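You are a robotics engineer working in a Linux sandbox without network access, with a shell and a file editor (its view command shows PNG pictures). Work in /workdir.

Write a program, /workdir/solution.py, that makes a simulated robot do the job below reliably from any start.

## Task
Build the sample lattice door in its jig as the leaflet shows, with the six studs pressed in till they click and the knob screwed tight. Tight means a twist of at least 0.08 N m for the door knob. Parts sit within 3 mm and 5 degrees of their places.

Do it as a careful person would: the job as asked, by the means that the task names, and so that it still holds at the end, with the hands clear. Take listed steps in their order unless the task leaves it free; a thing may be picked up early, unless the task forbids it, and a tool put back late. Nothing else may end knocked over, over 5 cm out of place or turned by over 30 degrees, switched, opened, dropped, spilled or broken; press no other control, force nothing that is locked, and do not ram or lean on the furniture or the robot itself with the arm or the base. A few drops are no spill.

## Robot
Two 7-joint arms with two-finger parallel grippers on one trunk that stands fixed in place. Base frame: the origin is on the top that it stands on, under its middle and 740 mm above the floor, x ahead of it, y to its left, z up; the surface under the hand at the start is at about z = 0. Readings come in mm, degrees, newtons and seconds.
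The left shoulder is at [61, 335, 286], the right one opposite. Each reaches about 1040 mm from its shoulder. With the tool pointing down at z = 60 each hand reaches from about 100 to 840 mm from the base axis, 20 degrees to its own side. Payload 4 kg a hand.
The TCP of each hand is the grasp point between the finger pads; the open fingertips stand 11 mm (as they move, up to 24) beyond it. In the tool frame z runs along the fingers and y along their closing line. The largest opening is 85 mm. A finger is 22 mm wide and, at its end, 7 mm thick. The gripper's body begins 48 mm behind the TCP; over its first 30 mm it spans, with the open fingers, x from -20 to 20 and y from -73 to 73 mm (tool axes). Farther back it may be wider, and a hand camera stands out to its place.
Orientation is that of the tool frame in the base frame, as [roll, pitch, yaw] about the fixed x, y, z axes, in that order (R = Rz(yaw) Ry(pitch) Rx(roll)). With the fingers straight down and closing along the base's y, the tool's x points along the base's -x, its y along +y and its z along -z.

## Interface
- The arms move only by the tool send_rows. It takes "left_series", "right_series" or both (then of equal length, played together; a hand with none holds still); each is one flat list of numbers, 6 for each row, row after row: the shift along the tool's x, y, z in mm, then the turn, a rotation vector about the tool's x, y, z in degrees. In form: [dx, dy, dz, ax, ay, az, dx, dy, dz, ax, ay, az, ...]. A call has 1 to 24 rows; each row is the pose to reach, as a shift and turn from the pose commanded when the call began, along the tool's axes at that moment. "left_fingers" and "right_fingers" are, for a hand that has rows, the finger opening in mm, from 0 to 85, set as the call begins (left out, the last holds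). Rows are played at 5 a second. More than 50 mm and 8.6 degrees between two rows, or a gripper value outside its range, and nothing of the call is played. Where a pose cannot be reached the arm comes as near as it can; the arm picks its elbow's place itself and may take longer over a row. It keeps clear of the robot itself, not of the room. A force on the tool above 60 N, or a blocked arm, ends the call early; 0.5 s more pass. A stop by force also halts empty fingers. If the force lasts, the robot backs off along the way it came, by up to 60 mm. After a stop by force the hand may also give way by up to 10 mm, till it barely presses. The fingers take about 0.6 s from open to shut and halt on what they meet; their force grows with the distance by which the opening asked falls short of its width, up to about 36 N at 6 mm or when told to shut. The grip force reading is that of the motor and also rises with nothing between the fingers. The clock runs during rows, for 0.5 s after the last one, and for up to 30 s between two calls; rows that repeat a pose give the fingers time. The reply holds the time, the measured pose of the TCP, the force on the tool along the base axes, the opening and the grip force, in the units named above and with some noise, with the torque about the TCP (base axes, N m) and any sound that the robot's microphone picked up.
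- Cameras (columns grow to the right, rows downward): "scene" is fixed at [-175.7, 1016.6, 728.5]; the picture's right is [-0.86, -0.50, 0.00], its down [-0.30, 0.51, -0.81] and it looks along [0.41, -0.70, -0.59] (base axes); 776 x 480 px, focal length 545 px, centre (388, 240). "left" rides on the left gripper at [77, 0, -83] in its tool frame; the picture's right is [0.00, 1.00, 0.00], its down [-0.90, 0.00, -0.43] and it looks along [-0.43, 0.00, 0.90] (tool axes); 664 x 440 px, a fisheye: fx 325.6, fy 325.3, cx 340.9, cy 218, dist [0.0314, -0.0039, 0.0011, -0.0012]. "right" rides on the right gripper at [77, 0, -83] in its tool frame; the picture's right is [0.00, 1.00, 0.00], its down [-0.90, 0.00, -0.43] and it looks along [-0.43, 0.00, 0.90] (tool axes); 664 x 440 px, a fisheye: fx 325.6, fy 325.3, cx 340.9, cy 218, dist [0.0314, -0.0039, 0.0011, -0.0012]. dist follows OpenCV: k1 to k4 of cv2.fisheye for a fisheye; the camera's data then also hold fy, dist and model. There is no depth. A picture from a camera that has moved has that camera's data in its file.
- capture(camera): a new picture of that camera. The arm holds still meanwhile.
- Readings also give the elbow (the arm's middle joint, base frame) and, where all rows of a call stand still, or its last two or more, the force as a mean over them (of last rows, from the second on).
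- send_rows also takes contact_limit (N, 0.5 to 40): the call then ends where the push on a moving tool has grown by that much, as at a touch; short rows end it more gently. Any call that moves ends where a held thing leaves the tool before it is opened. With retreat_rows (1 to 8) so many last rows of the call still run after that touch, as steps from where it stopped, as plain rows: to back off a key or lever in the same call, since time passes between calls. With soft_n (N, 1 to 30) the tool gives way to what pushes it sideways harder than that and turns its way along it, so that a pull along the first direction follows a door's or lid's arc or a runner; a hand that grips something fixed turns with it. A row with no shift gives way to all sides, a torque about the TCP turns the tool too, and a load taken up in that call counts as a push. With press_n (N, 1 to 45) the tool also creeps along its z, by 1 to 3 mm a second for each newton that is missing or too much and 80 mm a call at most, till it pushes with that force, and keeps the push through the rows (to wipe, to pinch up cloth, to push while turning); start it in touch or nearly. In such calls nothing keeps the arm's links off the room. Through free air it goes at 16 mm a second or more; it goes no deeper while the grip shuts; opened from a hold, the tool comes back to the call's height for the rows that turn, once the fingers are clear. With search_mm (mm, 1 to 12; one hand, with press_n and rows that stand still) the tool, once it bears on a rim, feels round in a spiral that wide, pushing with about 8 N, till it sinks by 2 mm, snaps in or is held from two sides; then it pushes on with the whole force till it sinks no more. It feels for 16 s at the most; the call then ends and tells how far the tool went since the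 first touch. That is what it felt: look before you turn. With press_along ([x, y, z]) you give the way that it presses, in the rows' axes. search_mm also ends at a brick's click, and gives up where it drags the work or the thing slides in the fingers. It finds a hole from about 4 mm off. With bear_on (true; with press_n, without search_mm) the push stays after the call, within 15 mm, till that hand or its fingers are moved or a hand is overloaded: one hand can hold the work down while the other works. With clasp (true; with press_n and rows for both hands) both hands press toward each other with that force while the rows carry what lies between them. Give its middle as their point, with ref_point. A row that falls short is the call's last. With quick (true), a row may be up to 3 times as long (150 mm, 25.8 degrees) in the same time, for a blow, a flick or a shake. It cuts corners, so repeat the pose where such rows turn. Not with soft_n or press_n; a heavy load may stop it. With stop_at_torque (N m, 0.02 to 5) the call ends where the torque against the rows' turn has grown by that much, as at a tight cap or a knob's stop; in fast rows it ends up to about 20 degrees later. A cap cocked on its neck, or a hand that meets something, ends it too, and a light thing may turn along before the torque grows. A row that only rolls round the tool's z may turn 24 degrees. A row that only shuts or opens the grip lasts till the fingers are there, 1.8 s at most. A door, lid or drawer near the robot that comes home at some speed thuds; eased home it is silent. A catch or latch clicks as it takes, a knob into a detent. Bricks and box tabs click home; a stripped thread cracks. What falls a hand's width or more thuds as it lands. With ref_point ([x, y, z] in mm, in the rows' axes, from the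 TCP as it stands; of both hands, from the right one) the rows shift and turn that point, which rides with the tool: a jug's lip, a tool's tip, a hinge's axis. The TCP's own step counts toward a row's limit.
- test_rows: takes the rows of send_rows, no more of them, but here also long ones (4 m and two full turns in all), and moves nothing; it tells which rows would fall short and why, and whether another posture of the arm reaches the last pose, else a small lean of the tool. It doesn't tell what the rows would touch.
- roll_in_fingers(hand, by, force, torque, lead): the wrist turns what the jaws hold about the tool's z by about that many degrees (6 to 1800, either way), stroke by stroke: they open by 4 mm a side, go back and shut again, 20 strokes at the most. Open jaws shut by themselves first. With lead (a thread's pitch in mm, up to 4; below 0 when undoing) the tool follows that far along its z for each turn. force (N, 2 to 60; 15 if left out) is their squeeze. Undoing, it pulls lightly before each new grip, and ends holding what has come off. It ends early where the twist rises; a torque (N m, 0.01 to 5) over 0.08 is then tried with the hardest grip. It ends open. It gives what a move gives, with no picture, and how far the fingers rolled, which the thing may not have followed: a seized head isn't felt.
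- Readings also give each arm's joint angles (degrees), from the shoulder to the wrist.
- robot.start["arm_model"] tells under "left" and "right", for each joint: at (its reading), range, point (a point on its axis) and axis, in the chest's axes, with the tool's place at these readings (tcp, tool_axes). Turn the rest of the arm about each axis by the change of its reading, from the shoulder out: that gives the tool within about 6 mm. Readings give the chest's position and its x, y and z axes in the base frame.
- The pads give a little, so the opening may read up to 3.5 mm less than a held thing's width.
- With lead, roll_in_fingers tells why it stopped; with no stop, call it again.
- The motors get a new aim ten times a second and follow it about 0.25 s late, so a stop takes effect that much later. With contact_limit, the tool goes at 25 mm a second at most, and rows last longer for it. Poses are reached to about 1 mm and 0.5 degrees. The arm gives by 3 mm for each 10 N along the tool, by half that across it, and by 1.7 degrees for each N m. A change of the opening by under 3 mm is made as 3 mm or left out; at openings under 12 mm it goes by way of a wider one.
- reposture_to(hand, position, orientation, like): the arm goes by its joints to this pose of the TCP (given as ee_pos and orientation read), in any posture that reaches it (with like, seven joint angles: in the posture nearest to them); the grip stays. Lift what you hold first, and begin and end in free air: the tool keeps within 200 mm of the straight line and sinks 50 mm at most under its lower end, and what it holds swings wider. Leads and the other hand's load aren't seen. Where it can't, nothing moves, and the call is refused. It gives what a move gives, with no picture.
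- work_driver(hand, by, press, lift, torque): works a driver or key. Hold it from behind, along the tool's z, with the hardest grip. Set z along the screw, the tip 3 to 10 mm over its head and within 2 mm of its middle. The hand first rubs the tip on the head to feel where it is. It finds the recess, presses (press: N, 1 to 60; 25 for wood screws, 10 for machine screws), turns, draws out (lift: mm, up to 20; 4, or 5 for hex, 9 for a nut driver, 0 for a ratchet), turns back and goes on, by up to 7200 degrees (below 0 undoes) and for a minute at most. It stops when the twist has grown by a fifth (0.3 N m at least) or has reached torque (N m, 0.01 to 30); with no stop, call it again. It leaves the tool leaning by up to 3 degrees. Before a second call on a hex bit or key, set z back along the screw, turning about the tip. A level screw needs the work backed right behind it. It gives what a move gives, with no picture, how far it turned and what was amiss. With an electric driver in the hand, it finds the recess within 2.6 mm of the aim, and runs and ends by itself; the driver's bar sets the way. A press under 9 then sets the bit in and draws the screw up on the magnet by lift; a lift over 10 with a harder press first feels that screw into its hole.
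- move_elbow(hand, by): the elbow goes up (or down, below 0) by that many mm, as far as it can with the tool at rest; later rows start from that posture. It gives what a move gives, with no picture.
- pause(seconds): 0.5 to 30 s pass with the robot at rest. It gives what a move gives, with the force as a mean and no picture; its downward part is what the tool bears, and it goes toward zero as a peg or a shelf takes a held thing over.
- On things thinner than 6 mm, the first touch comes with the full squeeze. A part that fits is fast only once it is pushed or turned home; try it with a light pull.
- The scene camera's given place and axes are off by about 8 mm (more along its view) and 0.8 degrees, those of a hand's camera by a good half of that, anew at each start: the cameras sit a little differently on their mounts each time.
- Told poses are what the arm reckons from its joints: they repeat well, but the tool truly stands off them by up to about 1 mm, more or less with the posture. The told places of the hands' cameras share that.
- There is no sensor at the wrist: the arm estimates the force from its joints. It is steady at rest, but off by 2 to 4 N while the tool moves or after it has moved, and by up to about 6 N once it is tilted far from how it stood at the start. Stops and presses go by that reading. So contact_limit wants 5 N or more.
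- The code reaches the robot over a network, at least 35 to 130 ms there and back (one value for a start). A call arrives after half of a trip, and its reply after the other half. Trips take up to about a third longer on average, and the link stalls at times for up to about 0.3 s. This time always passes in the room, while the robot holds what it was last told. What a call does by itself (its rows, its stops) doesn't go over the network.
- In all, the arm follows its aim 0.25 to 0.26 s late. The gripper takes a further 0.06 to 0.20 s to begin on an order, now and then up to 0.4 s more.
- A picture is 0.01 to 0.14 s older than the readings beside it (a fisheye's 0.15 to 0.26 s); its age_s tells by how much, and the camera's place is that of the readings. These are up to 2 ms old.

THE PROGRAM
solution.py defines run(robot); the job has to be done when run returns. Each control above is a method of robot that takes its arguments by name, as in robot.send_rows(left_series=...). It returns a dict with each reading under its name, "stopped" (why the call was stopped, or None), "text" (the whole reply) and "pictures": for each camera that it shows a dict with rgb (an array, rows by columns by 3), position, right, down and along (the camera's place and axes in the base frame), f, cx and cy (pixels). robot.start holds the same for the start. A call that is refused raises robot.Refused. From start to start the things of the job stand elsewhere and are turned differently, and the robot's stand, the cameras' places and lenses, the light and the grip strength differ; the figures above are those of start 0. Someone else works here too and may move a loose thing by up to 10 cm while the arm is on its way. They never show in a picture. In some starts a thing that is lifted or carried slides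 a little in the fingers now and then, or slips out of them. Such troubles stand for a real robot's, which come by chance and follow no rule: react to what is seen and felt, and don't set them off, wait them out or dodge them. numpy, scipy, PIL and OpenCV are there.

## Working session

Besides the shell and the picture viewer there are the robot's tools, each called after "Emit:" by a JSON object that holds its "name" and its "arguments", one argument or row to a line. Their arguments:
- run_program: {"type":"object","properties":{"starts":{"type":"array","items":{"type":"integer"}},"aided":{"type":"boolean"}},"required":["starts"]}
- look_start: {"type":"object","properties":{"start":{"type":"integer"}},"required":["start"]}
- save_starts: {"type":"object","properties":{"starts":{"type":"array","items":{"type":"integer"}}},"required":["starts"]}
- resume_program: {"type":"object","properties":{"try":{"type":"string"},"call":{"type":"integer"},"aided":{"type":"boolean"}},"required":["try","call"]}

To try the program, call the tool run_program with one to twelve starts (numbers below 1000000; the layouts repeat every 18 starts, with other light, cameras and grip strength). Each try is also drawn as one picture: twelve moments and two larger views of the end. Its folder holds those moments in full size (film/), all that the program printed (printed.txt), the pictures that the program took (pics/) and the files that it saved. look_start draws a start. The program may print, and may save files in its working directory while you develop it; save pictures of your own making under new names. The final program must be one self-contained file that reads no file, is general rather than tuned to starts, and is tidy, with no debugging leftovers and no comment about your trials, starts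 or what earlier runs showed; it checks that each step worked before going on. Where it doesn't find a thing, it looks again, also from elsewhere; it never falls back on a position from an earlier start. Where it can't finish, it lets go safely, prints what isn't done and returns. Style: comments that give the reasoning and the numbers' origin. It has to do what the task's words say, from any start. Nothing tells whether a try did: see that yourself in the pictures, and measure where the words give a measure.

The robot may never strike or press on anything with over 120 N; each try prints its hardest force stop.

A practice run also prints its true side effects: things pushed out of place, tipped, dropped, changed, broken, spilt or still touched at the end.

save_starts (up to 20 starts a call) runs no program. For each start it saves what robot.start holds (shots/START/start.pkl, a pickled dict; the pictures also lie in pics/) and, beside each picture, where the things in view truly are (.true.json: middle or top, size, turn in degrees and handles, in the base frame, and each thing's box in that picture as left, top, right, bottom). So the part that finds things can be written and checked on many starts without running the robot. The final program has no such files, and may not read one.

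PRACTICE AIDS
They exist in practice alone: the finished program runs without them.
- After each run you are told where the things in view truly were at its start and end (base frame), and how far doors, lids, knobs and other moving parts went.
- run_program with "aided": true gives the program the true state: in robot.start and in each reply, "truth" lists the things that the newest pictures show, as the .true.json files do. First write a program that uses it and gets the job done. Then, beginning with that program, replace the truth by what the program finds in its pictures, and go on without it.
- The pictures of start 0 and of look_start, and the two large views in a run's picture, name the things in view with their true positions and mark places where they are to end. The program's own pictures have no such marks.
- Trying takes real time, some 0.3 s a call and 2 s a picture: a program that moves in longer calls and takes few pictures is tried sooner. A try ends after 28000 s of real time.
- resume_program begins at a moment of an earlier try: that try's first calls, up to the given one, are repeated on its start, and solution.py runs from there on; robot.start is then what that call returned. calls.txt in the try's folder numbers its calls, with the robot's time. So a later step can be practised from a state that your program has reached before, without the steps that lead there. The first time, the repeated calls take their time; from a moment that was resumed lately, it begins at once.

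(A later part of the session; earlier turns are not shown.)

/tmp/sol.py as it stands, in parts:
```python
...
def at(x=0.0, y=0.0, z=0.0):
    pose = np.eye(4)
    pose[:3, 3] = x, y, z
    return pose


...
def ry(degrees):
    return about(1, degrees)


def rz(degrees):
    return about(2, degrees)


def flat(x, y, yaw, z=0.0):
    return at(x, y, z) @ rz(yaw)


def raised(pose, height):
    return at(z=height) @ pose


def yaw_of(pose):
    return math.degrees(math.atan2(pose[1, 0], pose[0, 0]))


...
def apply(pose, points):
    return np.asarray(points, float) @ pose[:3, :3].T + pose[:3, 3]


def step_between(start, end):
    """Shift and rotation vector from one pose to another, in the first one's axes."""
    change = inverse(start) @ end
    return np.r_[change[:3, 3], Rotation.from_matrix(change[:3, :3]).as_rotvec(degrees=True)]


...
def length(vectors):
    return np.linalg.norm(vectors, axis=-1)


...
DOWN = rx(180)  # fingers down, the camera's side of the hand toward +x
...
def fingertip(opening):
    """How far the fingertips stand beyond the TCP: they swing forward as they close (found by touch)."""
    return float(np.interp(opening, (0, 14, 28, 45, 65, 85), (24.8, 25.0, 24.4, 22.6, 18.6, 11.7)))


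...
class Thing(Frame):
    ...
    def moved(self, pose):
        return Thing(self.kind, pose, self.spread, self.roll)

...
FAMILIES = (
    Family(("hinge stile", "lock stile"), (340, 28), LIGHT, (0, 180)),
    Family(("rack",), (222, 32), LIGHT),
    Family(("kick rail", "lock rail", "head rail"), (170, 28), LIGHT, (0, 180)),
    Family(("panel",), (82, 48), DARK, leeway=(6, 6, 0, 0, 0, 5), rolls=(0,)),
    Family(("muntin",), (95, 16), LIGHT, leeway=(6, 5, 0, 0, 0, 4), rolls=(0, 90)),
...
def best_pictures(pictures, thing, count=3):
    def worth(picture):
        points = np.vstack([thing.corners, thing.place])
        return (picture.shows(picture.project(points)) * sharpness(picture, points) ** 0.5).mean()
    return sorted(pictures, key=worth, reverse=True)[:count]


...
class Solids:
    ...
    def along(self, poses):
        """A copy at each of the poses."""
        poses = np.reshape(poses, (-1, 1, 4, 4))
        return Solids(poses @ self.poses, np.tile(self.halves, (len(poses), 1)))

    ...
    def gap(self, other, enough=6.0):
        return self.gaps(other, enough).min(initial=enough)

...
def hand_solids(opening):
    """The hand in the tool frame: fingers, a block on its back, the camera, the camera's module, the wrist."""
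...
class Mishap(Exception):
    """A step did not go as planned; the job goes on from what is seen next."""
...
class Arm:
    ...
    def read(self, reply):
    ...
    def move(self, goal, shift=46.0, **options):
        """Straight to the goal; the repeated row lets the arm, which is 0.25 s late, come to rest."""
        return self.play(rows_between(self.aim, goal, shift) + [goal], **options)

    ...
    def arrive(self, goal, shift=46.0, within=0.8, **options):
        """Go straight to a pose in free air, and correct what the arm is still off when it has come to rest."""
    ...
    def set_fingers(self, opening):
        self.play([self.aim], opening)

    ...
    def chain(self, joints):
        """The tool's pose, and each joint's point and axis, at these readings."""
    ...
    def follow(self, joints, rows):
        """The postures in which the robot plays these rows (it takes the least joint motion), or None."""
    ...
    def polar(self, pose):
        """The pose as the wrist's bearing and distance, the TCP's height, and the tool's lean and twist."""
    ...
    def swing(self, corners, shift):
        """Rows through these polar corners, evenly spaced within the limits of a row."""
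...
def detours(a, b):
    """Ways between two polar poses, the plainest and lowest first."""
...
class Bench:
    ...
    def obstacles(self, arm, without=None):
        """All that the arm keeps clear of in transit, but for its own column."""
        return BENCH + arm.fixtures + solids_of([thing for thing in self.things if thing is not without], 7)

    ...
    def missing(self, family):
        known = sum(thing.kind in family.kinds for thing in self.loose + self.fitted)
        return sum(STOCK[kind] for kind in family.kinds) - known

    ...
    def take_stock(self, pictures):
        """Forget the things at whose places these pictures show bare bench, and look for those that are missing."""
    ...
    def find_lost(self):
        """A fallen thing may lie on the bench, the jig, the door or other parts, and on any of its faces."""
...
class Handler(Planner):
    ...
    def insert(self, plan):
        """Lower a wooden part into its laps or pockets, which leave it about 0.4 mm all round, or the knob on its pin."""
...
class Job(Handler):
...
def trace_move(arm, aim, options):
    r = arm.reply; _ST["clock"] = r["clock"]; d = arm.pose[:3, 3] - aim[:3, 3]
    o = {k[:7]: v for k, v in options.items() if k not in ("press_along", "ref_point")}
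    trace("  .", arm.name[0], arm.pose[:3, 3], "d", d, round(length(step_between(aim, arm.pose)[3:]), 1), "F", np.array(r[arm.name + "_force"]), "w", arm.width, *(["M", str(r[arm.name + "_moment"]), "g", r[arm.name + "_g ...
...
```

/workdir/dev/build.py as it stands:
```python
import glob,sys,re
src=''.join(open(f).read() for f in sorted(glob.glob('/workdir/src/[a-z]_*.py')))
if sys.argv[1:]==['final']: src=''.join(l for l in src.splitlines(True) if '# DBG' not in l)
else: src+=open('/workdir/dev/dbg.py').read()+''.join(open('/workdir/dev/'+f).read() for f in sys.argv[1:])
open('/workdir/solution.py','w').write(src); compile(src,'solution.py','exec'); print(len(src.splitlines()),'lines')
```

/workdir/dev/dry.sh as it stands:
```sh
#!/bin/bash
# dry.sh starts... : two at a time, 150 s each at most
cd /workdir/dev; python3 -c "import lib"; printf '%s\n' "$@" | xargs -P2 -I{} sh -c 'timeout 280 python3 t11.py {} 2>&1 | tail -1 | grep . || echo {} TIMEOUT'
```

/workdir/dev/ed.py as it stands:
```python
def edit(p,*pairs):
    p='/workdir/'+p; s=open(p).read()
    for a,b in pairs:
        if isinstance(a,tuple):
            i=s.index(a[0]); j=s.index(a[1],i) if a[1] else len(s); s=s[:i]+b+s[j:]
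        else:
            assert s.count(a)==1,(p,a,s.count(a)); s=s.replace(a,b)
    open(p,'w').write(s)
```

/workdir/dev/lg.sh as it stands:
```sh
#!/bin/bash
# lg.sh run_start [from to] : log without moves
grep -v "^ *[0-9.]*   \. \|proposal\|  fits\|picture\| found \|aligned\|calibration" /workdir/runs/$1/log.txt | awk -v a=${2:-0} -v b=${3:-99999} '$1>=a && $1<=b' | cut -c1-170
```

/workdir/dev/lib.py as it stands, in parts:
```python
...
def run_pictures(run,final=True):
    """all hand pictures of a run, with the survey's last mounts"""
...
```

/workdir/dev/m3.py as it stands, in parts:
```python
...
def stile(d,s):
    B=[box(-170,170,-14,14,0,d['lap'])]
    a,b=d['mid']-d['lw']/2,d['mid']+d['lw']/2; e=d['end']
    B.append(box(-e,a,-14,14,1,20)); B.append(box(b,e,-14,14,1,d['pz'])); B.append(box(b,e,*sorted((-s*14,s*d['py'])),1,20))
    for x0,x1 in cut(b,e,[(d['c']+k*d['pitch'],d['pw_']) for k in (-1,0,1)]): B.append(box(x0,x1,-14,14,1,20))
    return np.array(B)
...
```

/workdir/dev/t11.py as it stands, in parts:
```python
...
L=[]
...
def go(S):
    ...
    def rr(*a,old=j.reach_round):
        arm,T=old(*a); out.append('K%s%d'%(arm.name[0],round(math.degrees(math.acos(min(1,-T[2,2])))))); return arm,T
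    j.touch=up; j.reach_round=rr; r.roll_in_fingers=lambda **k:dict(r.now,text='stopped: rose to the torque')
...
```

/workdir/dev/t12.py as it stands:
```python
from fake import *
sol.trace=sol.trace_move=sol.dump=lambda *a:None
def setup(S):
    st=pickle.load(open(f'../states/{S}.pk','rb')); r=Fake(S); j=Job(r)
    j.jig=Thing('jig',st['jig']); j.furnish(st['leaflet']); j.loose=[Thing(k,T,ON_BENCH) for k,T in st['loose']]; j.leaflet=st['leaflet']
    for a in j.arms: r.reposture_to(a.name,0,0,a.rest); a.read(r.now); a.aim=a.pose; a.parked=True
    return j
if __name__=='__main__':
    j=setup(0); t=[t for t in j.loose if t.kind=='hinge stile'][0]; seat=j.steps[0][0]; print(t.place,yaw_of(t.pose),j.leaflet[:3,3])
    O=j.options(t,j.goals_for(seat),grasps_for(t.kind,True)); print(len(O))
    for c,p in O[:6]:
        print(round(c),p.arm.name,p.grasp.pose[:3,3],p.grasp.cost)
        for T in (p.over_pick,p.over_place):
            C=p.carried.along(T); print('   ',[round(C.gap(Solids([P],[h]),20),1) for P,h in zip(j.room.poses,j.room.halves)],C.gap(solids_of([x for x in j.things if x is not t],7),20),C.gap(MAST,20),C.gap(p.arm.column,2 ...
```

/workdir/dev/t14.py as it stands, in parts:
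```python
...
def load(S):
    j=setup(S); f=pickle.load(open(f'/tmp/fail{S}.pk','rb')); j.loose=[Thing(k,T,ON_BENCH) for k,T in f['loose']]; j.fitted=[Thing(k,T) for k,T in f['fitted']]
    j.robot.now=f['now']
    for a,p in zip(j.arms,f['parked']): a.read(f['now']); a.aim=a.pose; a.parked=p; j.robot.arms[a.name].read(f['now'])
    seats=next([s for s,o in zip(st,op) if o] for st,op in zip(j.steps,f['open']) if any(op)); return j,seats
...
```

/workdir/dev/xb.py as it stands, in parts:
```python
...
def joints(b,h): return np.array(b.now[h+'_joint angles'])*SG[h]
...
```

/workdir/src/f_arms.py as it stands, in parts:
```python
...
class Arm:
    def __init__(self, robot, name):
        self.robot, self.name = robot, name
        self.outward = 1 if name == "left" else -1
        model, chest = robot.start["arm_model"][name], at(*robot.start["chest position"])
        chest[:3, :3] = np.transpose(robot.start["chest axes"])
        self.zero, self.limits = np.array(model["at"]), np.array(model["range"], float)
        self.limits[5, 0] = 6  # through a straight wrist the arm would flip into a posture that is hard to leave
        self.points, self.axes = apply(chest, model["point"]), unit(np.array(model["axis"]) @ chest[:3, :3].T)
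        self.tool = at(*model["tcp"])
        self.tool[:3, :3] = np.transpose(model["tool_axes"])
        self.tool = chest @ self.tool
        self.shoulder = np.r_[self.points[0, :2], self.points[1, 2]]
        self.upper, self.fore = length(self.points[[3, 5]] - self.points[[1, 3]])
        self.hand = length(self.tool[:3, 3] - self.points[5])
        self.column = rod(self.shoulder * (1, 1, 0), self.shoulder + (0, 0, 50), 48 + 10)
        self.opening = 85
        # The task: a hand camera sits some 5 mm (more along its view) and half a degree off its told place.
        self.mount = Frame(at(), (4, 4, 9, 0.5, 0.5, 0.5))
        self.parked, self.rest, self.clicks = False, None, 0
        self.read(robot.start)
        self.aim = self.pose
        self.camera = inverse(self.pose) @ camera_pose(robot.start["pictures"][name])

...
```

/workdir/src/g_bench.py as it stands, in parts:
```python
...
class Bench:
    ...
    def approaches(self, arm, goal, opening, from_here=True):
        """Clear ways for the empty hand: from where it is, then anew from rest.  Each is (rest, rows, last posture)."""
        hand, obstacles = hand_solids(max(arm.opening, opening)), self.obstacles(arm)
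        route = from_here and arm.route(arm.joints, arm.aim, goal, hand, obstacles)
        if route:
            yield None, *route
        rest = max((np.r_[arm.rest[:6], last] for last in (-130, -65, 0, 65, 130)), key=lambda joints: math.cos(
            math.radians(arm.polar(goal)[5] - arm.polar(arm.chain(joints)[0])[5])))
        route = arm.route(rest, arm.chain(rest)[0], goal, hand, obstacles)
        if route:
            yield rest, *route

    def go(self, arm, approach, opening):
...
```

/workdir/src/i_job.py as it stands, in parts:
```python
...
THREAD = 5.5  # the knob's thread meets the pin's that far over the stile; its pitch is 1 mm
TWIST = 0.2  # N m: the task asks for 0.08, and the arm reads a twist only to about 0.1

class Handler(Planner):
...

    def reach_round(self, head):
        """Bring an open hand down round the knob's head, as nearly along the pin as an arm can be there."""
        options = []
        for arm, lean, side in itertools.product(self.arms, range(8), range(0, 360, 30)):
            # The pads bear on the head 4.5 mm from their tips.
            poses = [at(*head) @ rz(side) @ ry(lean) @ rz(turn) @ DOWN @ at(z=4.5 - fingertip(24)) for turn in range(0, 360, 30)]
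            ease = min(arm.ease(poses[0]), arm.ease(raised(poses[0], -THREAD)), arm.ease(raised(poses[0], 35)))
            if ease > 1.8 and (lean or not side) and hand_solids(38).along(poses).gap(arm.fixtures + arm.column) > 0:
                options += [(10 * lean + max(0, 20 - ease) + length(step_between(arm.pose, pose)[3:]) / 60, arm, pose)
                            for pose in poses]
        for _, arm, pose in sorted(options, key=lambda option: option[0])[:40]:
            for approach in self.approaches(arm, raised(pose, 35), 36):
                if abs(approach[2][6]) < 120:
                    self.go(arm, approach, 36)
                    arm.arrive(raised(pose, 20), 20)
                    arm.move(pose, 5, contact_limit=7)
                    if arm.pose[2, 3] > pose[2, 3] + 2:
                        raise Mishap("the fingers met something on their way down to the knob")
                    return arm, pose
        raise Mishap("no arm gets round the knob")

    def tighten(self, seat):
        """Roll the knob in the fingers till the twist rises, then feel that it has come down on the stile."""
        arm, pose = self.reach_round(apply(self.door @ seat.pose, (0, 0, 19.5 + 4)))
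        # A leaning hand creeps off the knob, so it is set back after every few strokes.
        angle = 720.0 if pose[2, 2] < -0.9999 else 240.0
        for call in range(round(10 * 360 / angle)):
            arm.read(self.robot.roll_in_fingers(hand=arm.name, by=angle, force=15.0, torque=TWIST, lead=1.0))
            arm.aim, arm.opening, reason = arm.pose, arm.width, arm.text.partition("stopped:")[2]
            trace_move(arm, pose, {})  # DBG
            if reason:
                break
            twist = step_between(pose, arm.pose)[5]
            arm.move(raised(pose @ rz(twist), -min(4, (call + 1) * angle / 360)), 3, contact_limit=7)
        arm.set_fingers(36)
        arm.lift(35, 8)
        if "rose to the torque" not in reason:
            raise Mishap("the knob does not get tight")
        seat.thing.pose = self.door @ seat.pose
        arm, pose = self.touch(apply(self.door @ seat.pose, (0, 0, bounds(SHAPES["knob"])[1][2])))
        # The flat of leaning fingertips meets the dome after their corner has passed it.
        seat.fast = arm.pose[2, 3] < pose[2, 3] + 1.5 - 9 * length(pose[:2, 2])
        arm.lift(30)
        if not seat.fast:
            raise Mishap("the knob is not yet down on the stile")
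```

```bash
cd /workdir/dev; python3 - <<'E'
from ed import edit
edit('src/g_bench.py',
(('        rest = max((np.r_[arm.rest[:6], last]','    def go('),'''        # The twist at the outset decides how much of the turning the elbow takes off the last joint.
        rests = [np.r_[arm.rest[:6], last] for last in (-130, -65, 0, 65, 130)]
        rests.sort(key=lambda joints: -math.cos(math.radians(arm.polar(goal)[5] - arm.polar(arm.chain(joints)[0])[5])))
        for rest in rests[:1] + [rest for rest in rests[1:] if rest[6] % 130 == 0]:
            route = arm.route(rest, arm.chain(rest)[0], goal, hand, obstacles)
            if route:
                yield rest, *route
                return

'''))
edit('src/i_job.py',
(('    def reach_round(self','        arm.set_fingers(36)\n'),'''    def reach_round(self, head):
        """Bring an open hand down round the knob's head, as nearly along the pin as an arm can be there.

        Gives the arm, its pose, and whether the hand stands upright with room to turn all the way round.
        """
        options = []
        for arm, lean, side in itertools.product(self.arms, range(8), range(0, 360, 30)):
            # The pads bear on the head 4.5 mm from their tips.
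            poses = [at(*head) @ rz(side) @ ry(lean) @ rz(-turn) @ DOWN @ at(z=4.5 - fingertip(24)) for turn in range(0, 360, 15)]
            ease = min(arm.ease(poses[0]), arm.ease(raised(poses[0], -THREAD)), arm.ease(raised(poses[0], 35)))
            if ease > 1.8 and (lean or not side):
                clear = np.array([hand_solids(38).along(pose).gap(arm.fixtures + arm.column) > 0 for pose in poses])
                free = clear.all() and not lean
                for i, pose in enumerate(poses):
                    # A stroke goes on from the pose in which the hand stands.
                    if np.roll(clear, 2 - i)[:STROKE // 15 + 5].all():
                        cost = 10 * lean + 15 * (not free) + max(0, 20 - ease) + length(step_between(arm.pose, pose)[3:]) / 60
                        options.append((cost, arm, pose, free))
        for _, arm, pose, free in sorted(options, key=lambda option: option[0])[:60]:
            for approach in self.approaches(arm, raised(pose, 35), 36):
                if -130 < approach[2][6] < (120 if free else 140 - STROKE):
                    self.go(arm, approach, 36)
                    arm.arrive(raised(pose, 20), 20)
                    arm.move(pose, 5, contact_limit=7)
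                    if arm.pose[2, 3] > pose[2, 3] + 2:
                        raise Mishap("the fingers met something on their way down to the knob")
                    return arm, pose, free
        raise Mishap("no arm gets round the knob")

    def tighten(self, seat):
        """Roll the knob in the fingers till the twist rises, then feel that it has come down on the stile."""
        arm, pose, free = self.reach_round(apply(self.door @ seat.pose, (0, 0, 19.5 + 4)))
        # A cramped or leaning hand makes single strokes, and is set back on the knob after each.
        angle = 720 if free else STROKE
        for turned in range(angle, 10 * 360, angle):
            arm.read(self.robot.roll_in_fingers(hand=arm.name, by=float(angle), force=15.0, torque=TWIST, lead=1.0))
            arm.aim, arm.opening, reason = arm.pose, arm.width, arm.text.partition("stopped:")[2]
            trace_move(arm, pose, {})  # DBG
            if reason:
                break
            if not free:
                arm.move(raised(pose, -min(4, turned / 360)))
'''),
('''TWIST = 0.2''','''STROKE = 120  # degrees that the wrist turns the knob in one go
TWIST = 0.2'''))
edit('dev/t11.py',("arm,T=old(*a); out.append('K%s%d'%(arm.name[0],round(math.degrees(math.acos(min(1,-T[2,2])))))); return arm,T","arm,T,f=old(*a); out.append('K%s%d%s'%(arm.name[0],round(math.degrees(math.acos(min(1,-T[2,2])))),'' if f else 'c')); return arm,T,f"))
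E
time ./dry.sh 6 5 15 10 1 9 | cut -c1-420
```

```text
6 616 s 99 cpu 5 rep st*:l-2/5 st*:l-5/40 hi:l0/10 lo:l0/32 he:l0/10 ki:l0/10 lo:l0/10 st:l5/18 st:l5/18 st:l5/18 st:l5/18 st:l0/45 st*:l-1/14 st:l5/18 Pl0 Pl0 Pl0 Pl12 Pr0 Pr0 mu:l0/20 pa:l0/20 pa:l0/32 lo:l0/10 lo:l0/10 sh:l0/10 sh:l0/10 sh:l0/20 kn:r0/0 Kr0c Pr0
5 700 s 109 cpu 5 rep st*:l10/0 st*:l0/0 hi:l0/0 lo:l0/0 ki:l0/0 lo:l0/0 he:l0/10 st:l5/18 st:l2/30 st*:l9/20 st:l5/18 st*:l9/20 st:l5/18 st*:l4/0 st:l5/18 st*:l-2/0 st:l5/18 Pl0 Pl0 Pl0 Pl0 Pl0 Pl20 mu:l0/10 pa:l0/10 pa:l0/32 lo:l0/20 lo:l0/32 sh:l0/20 sh:l-41/32 sh*:r-40/10 sh:l0/20 kn:l0/0 Kl0 Pl0
15 607 s 45 cpu 8 rep st*:l-2/0 lo:l0/20 hi:l0/0 ki:l0/0 lo:l0/0 he:l0/10 st:l5/18 st:l2/30 st:l5/18 st:l5/18 st:l5/18 st*:l9/20 st:l2/30 Pl0 Pl0 Pl0 Pl0 Pl6 Pr0 mu:l0/0 pa:l0/0 pa:l18/0 lo:l0/10 lo:l0/20 sh:l0/10 sh:l0/20 sh:r0/0 kn:r0/20 Kl4c Pl6
AssertionError: lost
1 693 s 52 cpu 8 rep st*:r-5/40 st*:l0/4 hi:l0/0 lo:l65/32 ki:l0/0 he:l0/0 lo:l0/10 st:l5/18 st:l5/18 st:l5/18 st:r2/30 st*:l4/0 st:l5/18 st*:l4/0 st:l5/18 Pl0 Pl0 Pl0 Pl0 Pr6 Pr0 mu:l0/10 pa:l0/0 pa:l0/10 lo:l0/10 lo:l0/0 sh:l0/10 sh:r0/0 sh:r41/0 kn:r0/20 Kr0 Pr0
9 621 s 71 cpu 7 rep hi:l0/0 lo:l0/10 lo:l0/10 he:l0/20 ki:l0/20 st:l5/18 st:l5/18 st:l5/18 st*:l4/0 st:l5/18 st*:l4/0 st:l5/18 st*:l4/0 st:l5/18 Pl0 Pl0 Pl0 Pr0 Pr0 Pr0 mu:l0/20 pa:l0/10 pa:r18/20 lo:r0/10 lo:r0/10 sh:r0/0 sh:r0/20 sh:r0/20 kn:r0/0 Kr0 Pr0
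real	4m0.509s
user	6m41.416s
sys	0m1.157s
```

```bash
cd /workdir/dev; (timeout 250 python3 t11.py 10 2>&1 | grep "File" | tail -7 | cut -c1-150) & cat > t29.py <<'E'
from t12 import *
sol.trace=lambda *a:print(*a) if a[0] in('found','gone') else None
run='014_start2'; P=run_pictures(run); st=pickle.load(open(f'../runs/{run}/state.pk','rb'))
j=setup(2); j.jig=Thing('jig',st['jig']); j.loose=[]; pics=[p() for p in P[2:16]]
t=time.time(); j.take_stock(pics); print(time.time()-t,[(f.kinds[0],j.missing(f)) for f in FAMILIES if j.missing(f)])
for kind in ('short bar','stud','knob','head rail'):
    th=[x for x in j.loose if x.kind==kind][0]; j.loose.remove(th); j.lost=th.moved(th.pose@flat(20,25,40,50)); V=best_pictures(pics,th,2); j.two_looks=lambda *a:V; j.seek=lambda *a:print('SEEK')
    t=time.time(); j.find_lost(); print(kind,th.place,round(yaw_of(th.pose)),'t',time.time()-t)
E
python3 t29.py 2>&1 | cut -c1-150; wait
```

```text
found lock stile [482.6 -18.1   0.6] -85.3 0.7 0
found hinge stile [485.6 410.4   0.2] -90.0 0.65 0
found rack [427.9 553.1   0.4] -89.8 0.6 0
found kick rail [305.1 580.5   0.5] 0.1 0.69 0
found head rail [308.5 452.7   0.5] -3.6 0.66 0
found lock rail [304.9 508.4   0.5] 2.4 0.66 0
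found panel [236.9 -99.4   0.5] -2.7 0.67 0
found panel [ 252.1 -258.4    0. ] 2.7 0.64 0
found muntin [207.8 673.8   0.2] -28.0 0.63 0
found long bar [385.8 -87.1  -0.1] 88.1 0.61 0
found long bar [427.3 -82.   -0.1] -90.0 0.6 0
found short bar [166.3 133.3   0. ] 62.9 0.62 0
found short bar [133.7   4.1   0.2] 28.9 0.61 0
found short bar [ 330.9 -157.1    0.3] -89.2 0.58 0
found stud [553.3 473.2   0.1] 59.6 0.7 0
found stud [128.2 537.6   0.2] -43.9 0.69 0
found stud [ 76.4 631.7   0. ] 172.4 0.65 0
found stud [164.6 392.4   0.1] 65.4 0.67 0
found stud [444.2 391.    0.1] 4.6 0.67 0
found stud [352.5 651.4   0.1] 68.1 0.61 0
found knob [ 343.5 -269.9    0.1] -44.9 0.77 0
21.91563653945923 []
found short bar [166.3 133.6   0.1] 62.7 0.56 0
short bar [166.3 133.3   0. ] 63 t 3.8171138763427734
found stud [553.6 473.2   0.1] 61.7 0.63 0
stud [553.3 473.2   0.1] 60 t 3.6702678203582764
found knob [ 343.4 -270.     0.2] -39.9 0.69 0
knob [ 343.5 -269.9    0.1] -45 t 6.873035907745361
found head rail [308.4 452.8   0.5] -3.6 0.58 0
head rail [308.5 452.7   0.5] -4 t 8.04777979850769
  File "/tmp/sol.py", line 1258, in go
  File "/tmp/sol.py", line 1227, in park
  File "/tmp/sol.py", line 1232, in unwind
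  File "/tmp/sol.py", line 986, in move
  File "/tmp/sol.py", line 974, in play
  File "/workdir/dev/t11.py", line 18, in send
  File "/workdir/dev/fake.py", line 12, in send_rows
```

```bash
cd /workdir/dev; cat > /tmp/p.py <<'E'
import sys; sys.path.insert(0,'/workdir/dev'); S=sys.argv.pop()
from t11 import *
def unwind(s,arm):
    print(L[-3:],arm.name,arm.joints.round(),arm.pose[:3,3],arm.polar(arm.pose),arm.ease(arm.pose))
    rest=np.r_[arm.rest[:6], np.clip(arm.joints[6], -110, 110)]; end=arm.chain(rest)[0]; ob=s.obstacles(arm); a,g=arm.polar(arm.aim),arm.polar(end); print(g)
    for tw in sorted((g[5]+f for f in(-360,0,360)),key=lambda t:abs(t-a[5]))[:2]:
      for c in itertools.islice(detours(a,np.r_[g[:5],tw]),12):
        rows=arm.swing(c,44)+[end]; q=arm.joints; n=0
        for r in rows:
            f=arm.follow(q,[r])
            if not f: break
            q=f[0]; n+=1
        print(round(tw),round(hand_solids(arm.opening).along(rows).gap(ob+arm.column),1),n,len(rows),q.round())
    sys.exit()
Job.unwind=unwind; go(int(S))
E
python3 /tmp/p.py 10 | cut -c1-330
```

```text
['PLAN panel left seat [ 94.8 163.2   0.2] [12.8  0.  36.4] 16.0', 'gripped 1', 'PLAN long bar left seat [423.2 164.1   0.2] [ 4.3 -0.  29. ] 5.0'] left [  1.  30.  36. 142. 107.  11.  14.] [290.9 607.5  91.4] [  26.1  257.5   91.4   28.7  -14.1 -116.1] 4.211954964986802
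[ 69.8 414.9 243.8  -0.    0.  -13.4]
-13 6.0 0 21 [  1.  30.  36. 142. 107.  11.  14.]
-13 6.0 0 21 [  1.  30.  36. 142. 107.  11.  14.]
-13 6.0 0 21 [  1.  30.  36. 142. 107.  11.  14.]
-13 6.0 0 30 [  1.  30.  36. 142. 107.  11.  14.]
-13 6.0 0 30 [  1.  30.  36. 142. 107.  11.  14.]
-13 6.0 0 30 [  1.  30.  36. 142. 107.  11.  14.]
-13 6.0 0 21 [  1.  30.  36. 142. 107.  11.  14.]
-13 6.0 0 27 [  1.  30.  36. 142. 107.  11.  14.]
-13 6.0 0 31 [  1.  30.  36. 142. 107.  11.  14.]
-13 6.0 0 32 [  1.  30.  36. 142. 107.  11.  14.]
-13 6.0 0 34 [  1.  30.  36. 142. 107.  11.  14.]
-13 6.0 0 21 [  1.  30.  36. 142. 107.  11.  14.]
-373 6.0 0 30 [  1.  30.  36. 142. 107.  11.  14.]
-373 6.0 0 30 [  1.  30.  36. 142. 107.  11.  14.]
-373 6.0 0 30 [  1.  30.  36. 142. 107.  11.  14.]
-373 6.0 0 38 [  1.  30.  36. 142. 107.  11.  14.]
-373 6.0 0 38 [  1.  30.  36. 142. 107.  11.  14.]
-373 6.0 0 38 [  1.  30.  36. 142. 107.  11.  14.]
-373 6.0 0 30 [  1.  30.  36. 142. 107.  11.  14.]
-373 6.0 0 36 [  1.  30.  36. 142. 107.  11.  14.]
-373 6.0 0 39 [  1.  30.  36. 142. 107.  11.  14.]
-373 6.0 0 40 [  1.  30.  36. 142. 107.  11.  14.]
-373 6.0 0 42 [  1.  30.  36. 142. 107.  11.  14.]
-373 6.0 0 30 [  1.  30.  36. 142. 107.  11.  14.]
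```

```bash
cd /workdir/dev; python3 - <<'E'
from ed import edit
edit('src/f_arms.py',('self.limits[5, 0] = 6 ','self.limits[5, 0] = 11 '))
E
cd ..; python3 dev/build.py; cd dev; (nohup sh -c 'for s in 10 5 6 15 2 3 4 7 8 11 12 14 16 17; do timeout 400 python3 t11.py $s 2>&1 | tail -1; done' > /tmp/dry.txt 2>&1 &)
```

```text
2261 lines
```

Emit:
{"name": "run_program", "arguments": {
  "starts": [15,6],
  "aided": true
}}

```text
start 15: the program ran to its end; ended at 1418 s after 784 calls; force stops 0; side effects: none; picture: runs/016_start15/film.png
truly, at the start (base frame, mm): hinge stile middle [479.0, 754.0, 11.0], turned 89.0 degrees; lock stile middle [468.0, 252.0, 16.0], turned -87.0 degrees; kick rail middle [299.0, 790.0, 10.0], turned -93.0 degrees; lock rail middle [281.0, 716.0, 10.0], turned -97.0 degrees; head rail middle [305.0, 660.0, 10.0], turned -90.0 degrees; muntin middle [217.0, 865.0, 6.0], turned 5.0 degrees; raised panel middle [351.0, 23.0, 9.0], turned 163.0 degrees; long lattice bar middle [212.0, 150.0, 6.0], turned -177.0 degrees; raised panel middle [130.0, -73.0, 9.0], turned -149.0 degrees; long lattice bar middle [422.0, 95.0, 6.0], turned -90.0 degrees; short lattice bar middle [201.0, 213.0, 6.0], turned -105.0 degrees; short lattice bar middle [54.0, 138.0, 6.0], turned -22.0 degrees; short lattice bar middle [288.0, 96.0, 6.0], turned -94.0 degrees; door stud middle [365.0, 889.0, 7.0], turned 150.0 degrees; door stud middle [247.0, 622.0, 7.0], turned 168.0 degrees; door stud middle [532.0, 782.0, 7.0], turned 125.0 degrees
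truly, at the end (base frame, mm): hinge stile middle [398.0, 420.0, 23.0], turned -90.0 degrees; lock stile middle [254.0, 420.0, 28.0], turned -90.0 degrees; kick rail middle [325.0, 574.0, 22.0], turned -90.0 degrees; lock rail middle [325.0, 468.0, 22.0], turned -90.0 degrees; head rail middle [326.0, 265.0, 22.0], turned -90.0 degrees; muntin middle [217.0, 865.0, 6.0], turned 5.0 degrees; raised panel middle [351.0, 23.0, 9.0], turned 163.0 degrees; long lattice bar middle [212.0, 150.0, 6.0], turned -177.0 degrees; raised panel middle [130.0, -73.0, 9.0], turned -149.0 degrees; long lattice bar middle [422.0, 95.0, 6.0], turned -90.0 degrees; short lattice bar middle [201.0, 213.0, 6.0], turned -105.0 degrees; short lattice bar middle [54.0, 138.0, 6.0], turned -22.0 degrees; short lattice bar middle [288.0, 96.0, 6.0], turned -94.0 degrees; door stud middle [260.0, 262.0, 39.0], turned 74.0 degrees; door stud middle [396.0, 576.0, 30.0], turned 119.0 degrees; door stud middle [396.0, 264.0, 30.0], turned -31.0 degrees
Trying again: the stud is not where it was
Trying again: the stud does not sit in its place
Trying again: the stud does not sit in its place
Trying again: no arm can take a stud to its place
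Trying again: the stud does not sit in its place
Trying again: a stud does not click
Trying again: a stud does not click
Trying again: a stud does not click
Trying again: a stud does not click
Trying again: a stud does not click
Trying again: a stud does not click
Trying again: a stud does not click
Trying again: a stud does not click
Trying again: a stud does not click
Trying again: a stud does not click
Trying again: a stud does not click
Trying again: a stud does not click
Trying again: a stud does not click
Trying again: a stud does not click
Trying again: a stud does not click
Trying again: a stud does not click
Trying again: a stud does not click
Trying again: a stud does not click
Stopped: a stud does not click
Not done: stud (not fast), muntin, panel, panel, long bar, long bar, short bar, short bar, short bar, knob

start 6: the program ran to its end; ended at 1150 s after 474 calls; force stops 0; side effects: none; picture: runs/016_start6/film.png
truly, at the start (base frame, mm): hinge stile middle [437.0, 460.0, 11.0], turned -90.0 degrees; lock stile middle [408.0, 87.0, 16.0], turned -89.0 degrees; kick rail middle [218.0, 749.0, 10.0], turned -105.0 degrees; lock rail middle [114.0, 614.0, 10.0], turned -63.0 degrees; head rail middle [261.0, 501.0, 10.0], turned -91.0 degrees; muntin middle [452.0, 718.0, 6.0], turned 66.0 degrees; raised panel middle [203.0, -75.0, 9.0], turned 9.0 degrees; long lattice bar middle [345.0, -49.0, 6.0], turned -89.0 degrees; raised panel middle [109.0, -74.0, 9.0], turned 86.0 degrees; long lattice bar middle [372.0, -55.0, 6.0], turned -90.0 degrees; short lattice bar middle [259.0, 40.0, 6.0], turned -98.0 degrees; short lattice bar middle [232.0, 0.0, 6.0], turned -90.0 degrees; short lattice bar middle [127.0, 166.0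, 6.0], turned -170.0 degrees; door stud middle [495.0, 638.0, 7.0], turned -137.0 degrees; door stud middle [520.0, 515.0, 7.0], turned 39.0 degrees; door stud middle [249.0, 646.0, 7.0], turned -65.0 degrees
truly, at the end (base frame, mm): hinge stile middle [348.0, 270.0, 23.0], turned -90.0 degrees; lock stile middle [204.0, 270.0, 28.0], turned -90.0 degrees; kick rail middle [275.0, 423.0, 22.0], turned -90.0 degrees; lock rail middle [275.0, 318.0, 22.0], turned -90.0 degrees; head rail middle [276.0, 114.0, 22.0], turned -90.0 degrees; muntin middle [452.0, 718.0, 6.0], turned 66.0 degrees; raised panel middle [203.0, -75.0, 9.0], turned 9.0 degrees; long lattice bar middle [345.0, -49.0, 6.0], turned -89.0 degrees; raised panel middle [109.0, -74.0, 9.0], turned 86.0 degrees; long lattice bar middle [372.0, -55.0, 6.0], turned -90.0 degrees; short lattice bar middle [259.0, 40.0, 6.0], turned -98.0 degrees; short lattice bar middle [232.0, 0.0, 6.0], turned -90.0 degrees; short lattice bar middle [127.0, 166.0, 6.0], turned -170.0 degrees; door stud middle [299.0, 293.0, 19.0], turned -89.0 degrees; door stud middle [204.0, 426.0, 32.0], turned 57.0 degrees; door stud middle [346.0, 316.0, 32.0], turned -58.0 degrees
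Trying again: the stud does not sit in its place
Trying again: the stud is not where it was
Trying again: the stud does not sit in its place
Trying again: the stud is not where it was
Trying again: no arm can take a stud to its place
Trying again: no arm can take a stud to its place
Trying again: no arm can take a stud to its place
Trying again: no arm can take a stud to its place
Trying again: no arm can take a stud to its place
Trying again: no arm can take a stud to its place
Trying again: no arm can take a stud to its place
Trying again: no arm can take a stud to its place
Trying again: no arm can take a stud to its place
Trying again: no arm can take a stud to its place
Trying again: no arm can take a stud to its place
Trying again: no arm can take a stud to its place
Trying again: no arm can take a stud to its place
Trying again: no arm can take a stud to its place
Trying again: no arm can take a stud to its place
Trying again: no arm can take a stud to its place
Trying again: no arm can take a stud to its place
Trying again: no arm can take a stud to its place
Trying again: no arm can take a stud to its place
Trying again: no arm can take a stud to its place
Trying again: no arm can take a stud to its place
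Trying again: no arm can take a stud to its place
Trying again: no arm can take a stud to its place
Trying again: no arm can take a stud to its place
Trying again: no arm can take a stud to its place
Trying again: no arm can take a stud to its place
Trying again: no arm can take a stud to its place
Trying again: no arm can take a stud to its place
Trying again: no arm can take a stud to its place
Stopped: no arm can take a stud to its place
Not done: stud (not fast), stud (not fast), stud (not fast), stud (not fast), stud, stud, muntin, panel, panel, long bar, long bar, short bar, short bar, short bar, knob
```

```bash
cd /workdir; cat /tmp/dry.txt | awk '{print $1,$2,$4,$(NF-3),$(NF-2),$(NF-1),$NF}'; dev/lg.sh 016_start15 0 760 | sed 's/  */ /g' | cut -c1-130
```

```text
10 650 61 sh:l41/32 kn:l0/0 Kl0 Pl0
5 700 101 sh:l0/20 kn:l0/0 Kl0 Pl0
6 620 77 sh:l0/20 kn:r0/0 Kr0c Pr0
15 624 55 sh:r0/0 kn:r0/20 Kl4c Pl6
2 636 55 sh:l0/20 kn:l0/10 Kr0 Pr0
3 662 79 sh:r0/20 kn:r0/10 Kl0 Pl0
4 193 33 way for the stud
7 618 49 sh:l0/0 kn:l0/0 Kr0 Pr0
8 620 56 sh:r0/20 kn:r0/10 Kl0 Pl0
11 661 49 sh:l0/0 kn:l0/10 Kr0 Pr0
12 656 59 sh:r0/0 kn:r0/45 Kr0 Pr0
14 692 143 sh:l0/0 kn:l0/10 Kl0 Pl0
16 718 103 sh:r0/20 kn:r0/10 Kr0 Pr0
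17 566 59 sh:r0/20 kn:r0/10 Kl0 Pl0
 35.3 mounts [ 2.9 0.2 5.3 -0.2 -0.3 0.1] [0. 0. 0. 0. 0. 0.] [324.6 419.9 0. ]
 86.5 mounts [ 3.4 0.4 5.2 -0.1 -0.3 -0.2] [ 1.8 -5.4 -2.4 0.1 -0.2 0.2] [324.8 420.2 0.1]
 93.8 mounts [ 2.6 -0.4 4.9 -0.3 -0.1 -0. ] [ 2.1 -5.4 -2.7 0. -0.3 0.3] [324.5 420. 0.1]
 93.8 PLAN stud left detour [247.8 622.1 0.1] [-2.8 6.2 26.5] 43.06
 138.4 inspected stud [ 0.8 0.2 -0.1 -0. -0. 0.9] 0.72 21.9
 161.9 PLAN lock stile left seat [467.9 252.4 0.2] [-8.3 0. 34.7] 10.0
 166.6 inspected lock stile [ 0.9 -1.3 -0.5 -0.5 -0.1 0. ] 0.73 13.02
 173.2 gripped 0.71
 178.4 in hand [0.0, -0.2, 0.04, -0.03, 0.61, 0.12] 0.67
 180.1 in hand [0.08, -0.16, 0.14, -0.15, 0.25, 0.1] 0.66
 181.5 in hand [0.08, -0.13, 0.19, -0.23, 0.22, 0.07] 0.66
 184.4 lowered 2.99
 189.8 rubbed -0.31
 194.1 misfit lock stile [0.01, -0.79, 0.48, -0.27, 0.79, 0.05] 3.05 0.72
 210.9 touched -0.61 0
 229.3 touched -1.21 0
 230.5 PLAN hinge stile left seat [481.9 754.1 -0.6] [-0. -0. 32.4] 0.0
 233.7 inspected hinge stile [-1.2 0.9 0.5 0.4 -0.1 -0.1] 0.75 43.83
 242.7 gripped 0.77
 255.6 in hand [-0.29, 0.08, 0.62, -0.13, 0.1, 0.24] 0.66
 257.5 in hand [0.04, 0.16, -0.33, -0.08, 0.56, 0.3] 0.68
 260.5 lowered 1.84
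 266.0 rubbed -1.36
 270.0 misfit hinge stile [0.13, 0.93, -0.78, -0.1, -0.52, -0.12] 2.7 0.73
 277.8 touched -1.01 0
 285.0 touched -1.11 0
 286.4 PLAN kick rail left seat [298.9 792.4 -0.3] [-0. -0. 36.4] 0.0
 290.6 inspected kick rail [ 0.4 -0.6 0.5 -0.1 -0.1 -0. ] 0.79 4.09
 293.6 inspected kick rail [ 0.3 -0.4 0.3 -0.1 -0.1 0.1] 0.78 10.41
 303.7 gripped 0.8
 308.3 in hand [-0.8, 0.14, 0.6, -0.37, 0.08, -0.01] 0.69
 310.2 in hand [-0.68, 0.08, 0.12, -0.63, -0.37, -0.07] 0.69
 311.6 in hand [-0.71, 0.02, 0.16, -0.85, -0.48, -0.07] 0.68
 315.3 lowered -0.6
 319.9 misfit kick rail [0.46, -0.36, -0.29, -0.92, -0.54, 0.01] 1.45 0.77
 319.9 PLAN lock rail left seat [280.6 713. -0.2] [-0. -0. 36.4] 0.0
 322.7 inspected lock rail [-0.1 0.6 0.3 0. -0.1 0.1] 0.75 6.43
 329.3 gripped 0.74
 334.3 in hand [-0.27, 0.05, -0.21, 0.06, -0.29, -0.12] 0.66
 336.4 in hand [-0.35, 0.13, 0.11, 0.17, -0.8, -0.15] 0.64
 340.4 lowered -0.71
 344.0 misfit lock rail [0.76, -0.02, -1.18, 0.68, -1.07, 0.22] 3.07 0.73
 349.7 touched -0.91 0
 356.4 touched -1.13 6
 357.6 PLAN head rail left seat [305.1 659.5 0. ] [ 4.2 -0. 37.9] 5.0
 359.9 inspected head rail [-0.4 1. 0.2 0. 0. 0. ] 0.8 8.05
 366.4 gripped 0.8
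 372.7 in hand [0.04, 0.11, -0.04, 0.02, -0.89, 0.14] 0.67
 374.8 in hand [0.3, 0.11, -0.3, 0.04, -0.82, 0.08] 0.72
 376.3 in hand [0.31, 0.1, -0.29, 0.04, -0.77, 0.07] 0.72
 380.1 lowered -0.26
 384.3 misfit head rail [0.42, 0.12, -0.83, 0.01, -0.91, 0.02] 2.22 0.78
 390.5 touched -1.21 0
 409.7 touched -0.61 0
 410.9 PLAN stud left seat [124.5 720. 0. ] [13.1 0. 28.5] 18.0
 426.5 gone stud [124.5 720. 0. ]
 426.5 MISHAP the stud is not where it was
 429.1 PLAN stud left seat [125. 726.6 0. ] [14.5 0. 28.4] 30.0
 431.3 inspected stud [-0.2 -0.3 0. 0. 0. -0.4] 0.74 19.6
 443.2 in hand [-3.04, 0.11, -1.99, -0.02, 1.15, -0.0] 0.67
 445.0 in hand [-5.82, 0.14, -3.74, -0.02, 0.46, 0.01] 0.67
 446.6 in hand [-5.77, 0.16, -3.79, -0.03, 0.06, -0.01] 0.66
 450.2 lowered 0.93
 454.2 misfit stud [0.09, 0.24, -0.28, -0.03, 0.02, 0.01] 0.39 0.01
 473.6 MISHAP the stud does not sit in its place
 473.6 PLAN stud left seat [365.5 888.1 -0. ] [13.1 0. 28.5] 18.0
 488.1 inspected stud [ 1. -0.2 0. 0. 0. -1.4] 0.71 21.14
 500.2 in hand [-1.01, 0.27, -0.72, -0.05, 0.39, -0.17] 0.62
 501.9 in hand [-2.9, 0.38, -2.44, -0.07, 0.13, -0.32] 0.53
 503.5 in hand [-6.28, 0.43, -4.66, -0.07, 2.83, -0.49] 0.53
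 507.5 lowered 1.28
 510.9 misfit stud [1.23, -1.16, -1.85, 0.14, 0.33, -0.12] 2.63 0.08
 516.6 MISHAP the stud does not sit in its place
 523.8 PLAN stud left seat [532.5 780.5 -0. ] [14.5 0. 28.4] 30.0
 527.8 inspected stud [-1.1 0.6 0. -0. 0. -2.1] 0.7 19.9
 540.3 in hand [-1.99, -0.01, -1.25, 0.0, -0.07, -0.06] 0.66
 542.2 in hand [-1.85, -0.16, -1.71, 0.03, -0.91, -0.07] 0.67
 544.0 in hand [-1.29, -0.16, -1.54, 0.03, -1.73, -0.09] 0.66
 547.7 lowered 3.85
 548.9 in hand [-0.45, -0.14, -1.19, 0.02, -1.8, -0.1] 0.65
 550.6 in hand [0.17, -0.15, -0.85, 0.03, -2.2, -0.12] 0.65
 554.4 lowered 0.02
 557.8 misfit stud [1.02, 0.15, -0.02, -0.02, 0.67, 0.03] 1.2 0.73
 557.8 PLAN stud left seat [589.8 789.7 0.1] [14.5 0. 28.4] 30.0
 562.5 inspected stud [ 1.7 -0.7 -0.1 0. -0. 0.3] 0.72 19.56
 574.5 in hand [-2.32, 0.03, -0.34, -0.0, 0.53, -0.07] 0.73
 576.4 in hand [-3.28, -0.01, -0.79, 0.0, 0.61, -0.05] 0.69
 578.0 in hand [-4.0, -0.03, -1.01, 0.01, 1.37, -0.04] 0.68
 581.8 lowered 0.98
 585.2 misfit stud [0.31, -0.03, -0.63, 0.0, 0.13, -0.05] 0.74 0.78
 585.2 PLAN stud left seat [257.2 901.4 -0. ] [17.4 0. 26.8] 45.0
 595.1 inspected stud [-1.7 -0.4 0.1 0. 0. -2.6] 0.67 10.28
 615.4 in hand [-4.24, 0.16, -1.43, -0.03, 0.22, 0.02] 0.69
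 617.5 in hand [-2.84, 0.23, -0.97, -0.04, 1.47, 0.02] 0.67
 619.2 in hand [-2.31, 0.23, -0.77, -0.04, 2.01, 0.03] 0.67
 623.0 lowered 0.34
 626.7 misfit stud [0.31, -0.15, 0.18, 0.02, 0.13, 0.1] 0.46 0.75
 626.7 PLAN stud left detour [160.7 652.3 0.1] [ 4. 0. 26.3] 0.0
 633.9 inspected stud [-0.8 0.3 -0.1 0. -0. -0.2] 0.74 31.29
 654.0 PLAN stud left seat [164.5 660. 0. ] [17.4 0. 26.8] 45.0
 656.6 inspected stud [-0.1 -4.1 0. 0. 0. -0.5] 0.7 11.58
 668.5 in hand [-1.76, -0.05, -0.99, 0.01, 0.6, 0.0] 0.68
 670.3 in hand [-0.1, -0.08, -0.36, 0.01, 2.04, 0.0] 0.69
 671.8 in hand [-0.47, -0.12, -0.55, 0.02, 0.55, 0.0] 0.69
 675.4 lowered 0.24
 678.8 misfit stud [0.55, -0.23, -0.67, 0.03, 0.32, 0.02] 1.0 0.73
 678.8 PLAN stud left detour [508.5 566.7 0. ] [16. 3. 27.9] 28.26
 687.3 inspected stud [-0.1 -0.7 -0. 0. -0. 2.8] 0.66 25.28
 700.1 inspected stud [ 1.9 1. -0. -0. -0. -3. ] 0.61 16.57
 700.1 MISHAP no arm can take a stud to its place
 700.1 PLAN stud left detour [441.7 557.4 -0. ] [-2. -0. 26.3] 6.0
 705.1 inspected stud [ 0.1 0. 0. 0. -0. 0.6] 0.72 30.05
 724.4 PLAN stud left seat [324.5 660. 0. ] [17.4 0. 26.8] 45.0
 738.5 inspected stud [-1.3 -0.5 0. 0. 0. -0.4] 0.72 12.61
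 754.7 in hand [-0.62, -0.04, 0.48, 0.01, 1.4, -0.0] 0.67
 756.4 in hand [0.41, -0.07, 0.78, 0.01, 2.37, -0.01] 0.68
 757.9 in hand [-0.15, -0.07, 0.55, 0.01, 0.72, -0.01] 0.67
```

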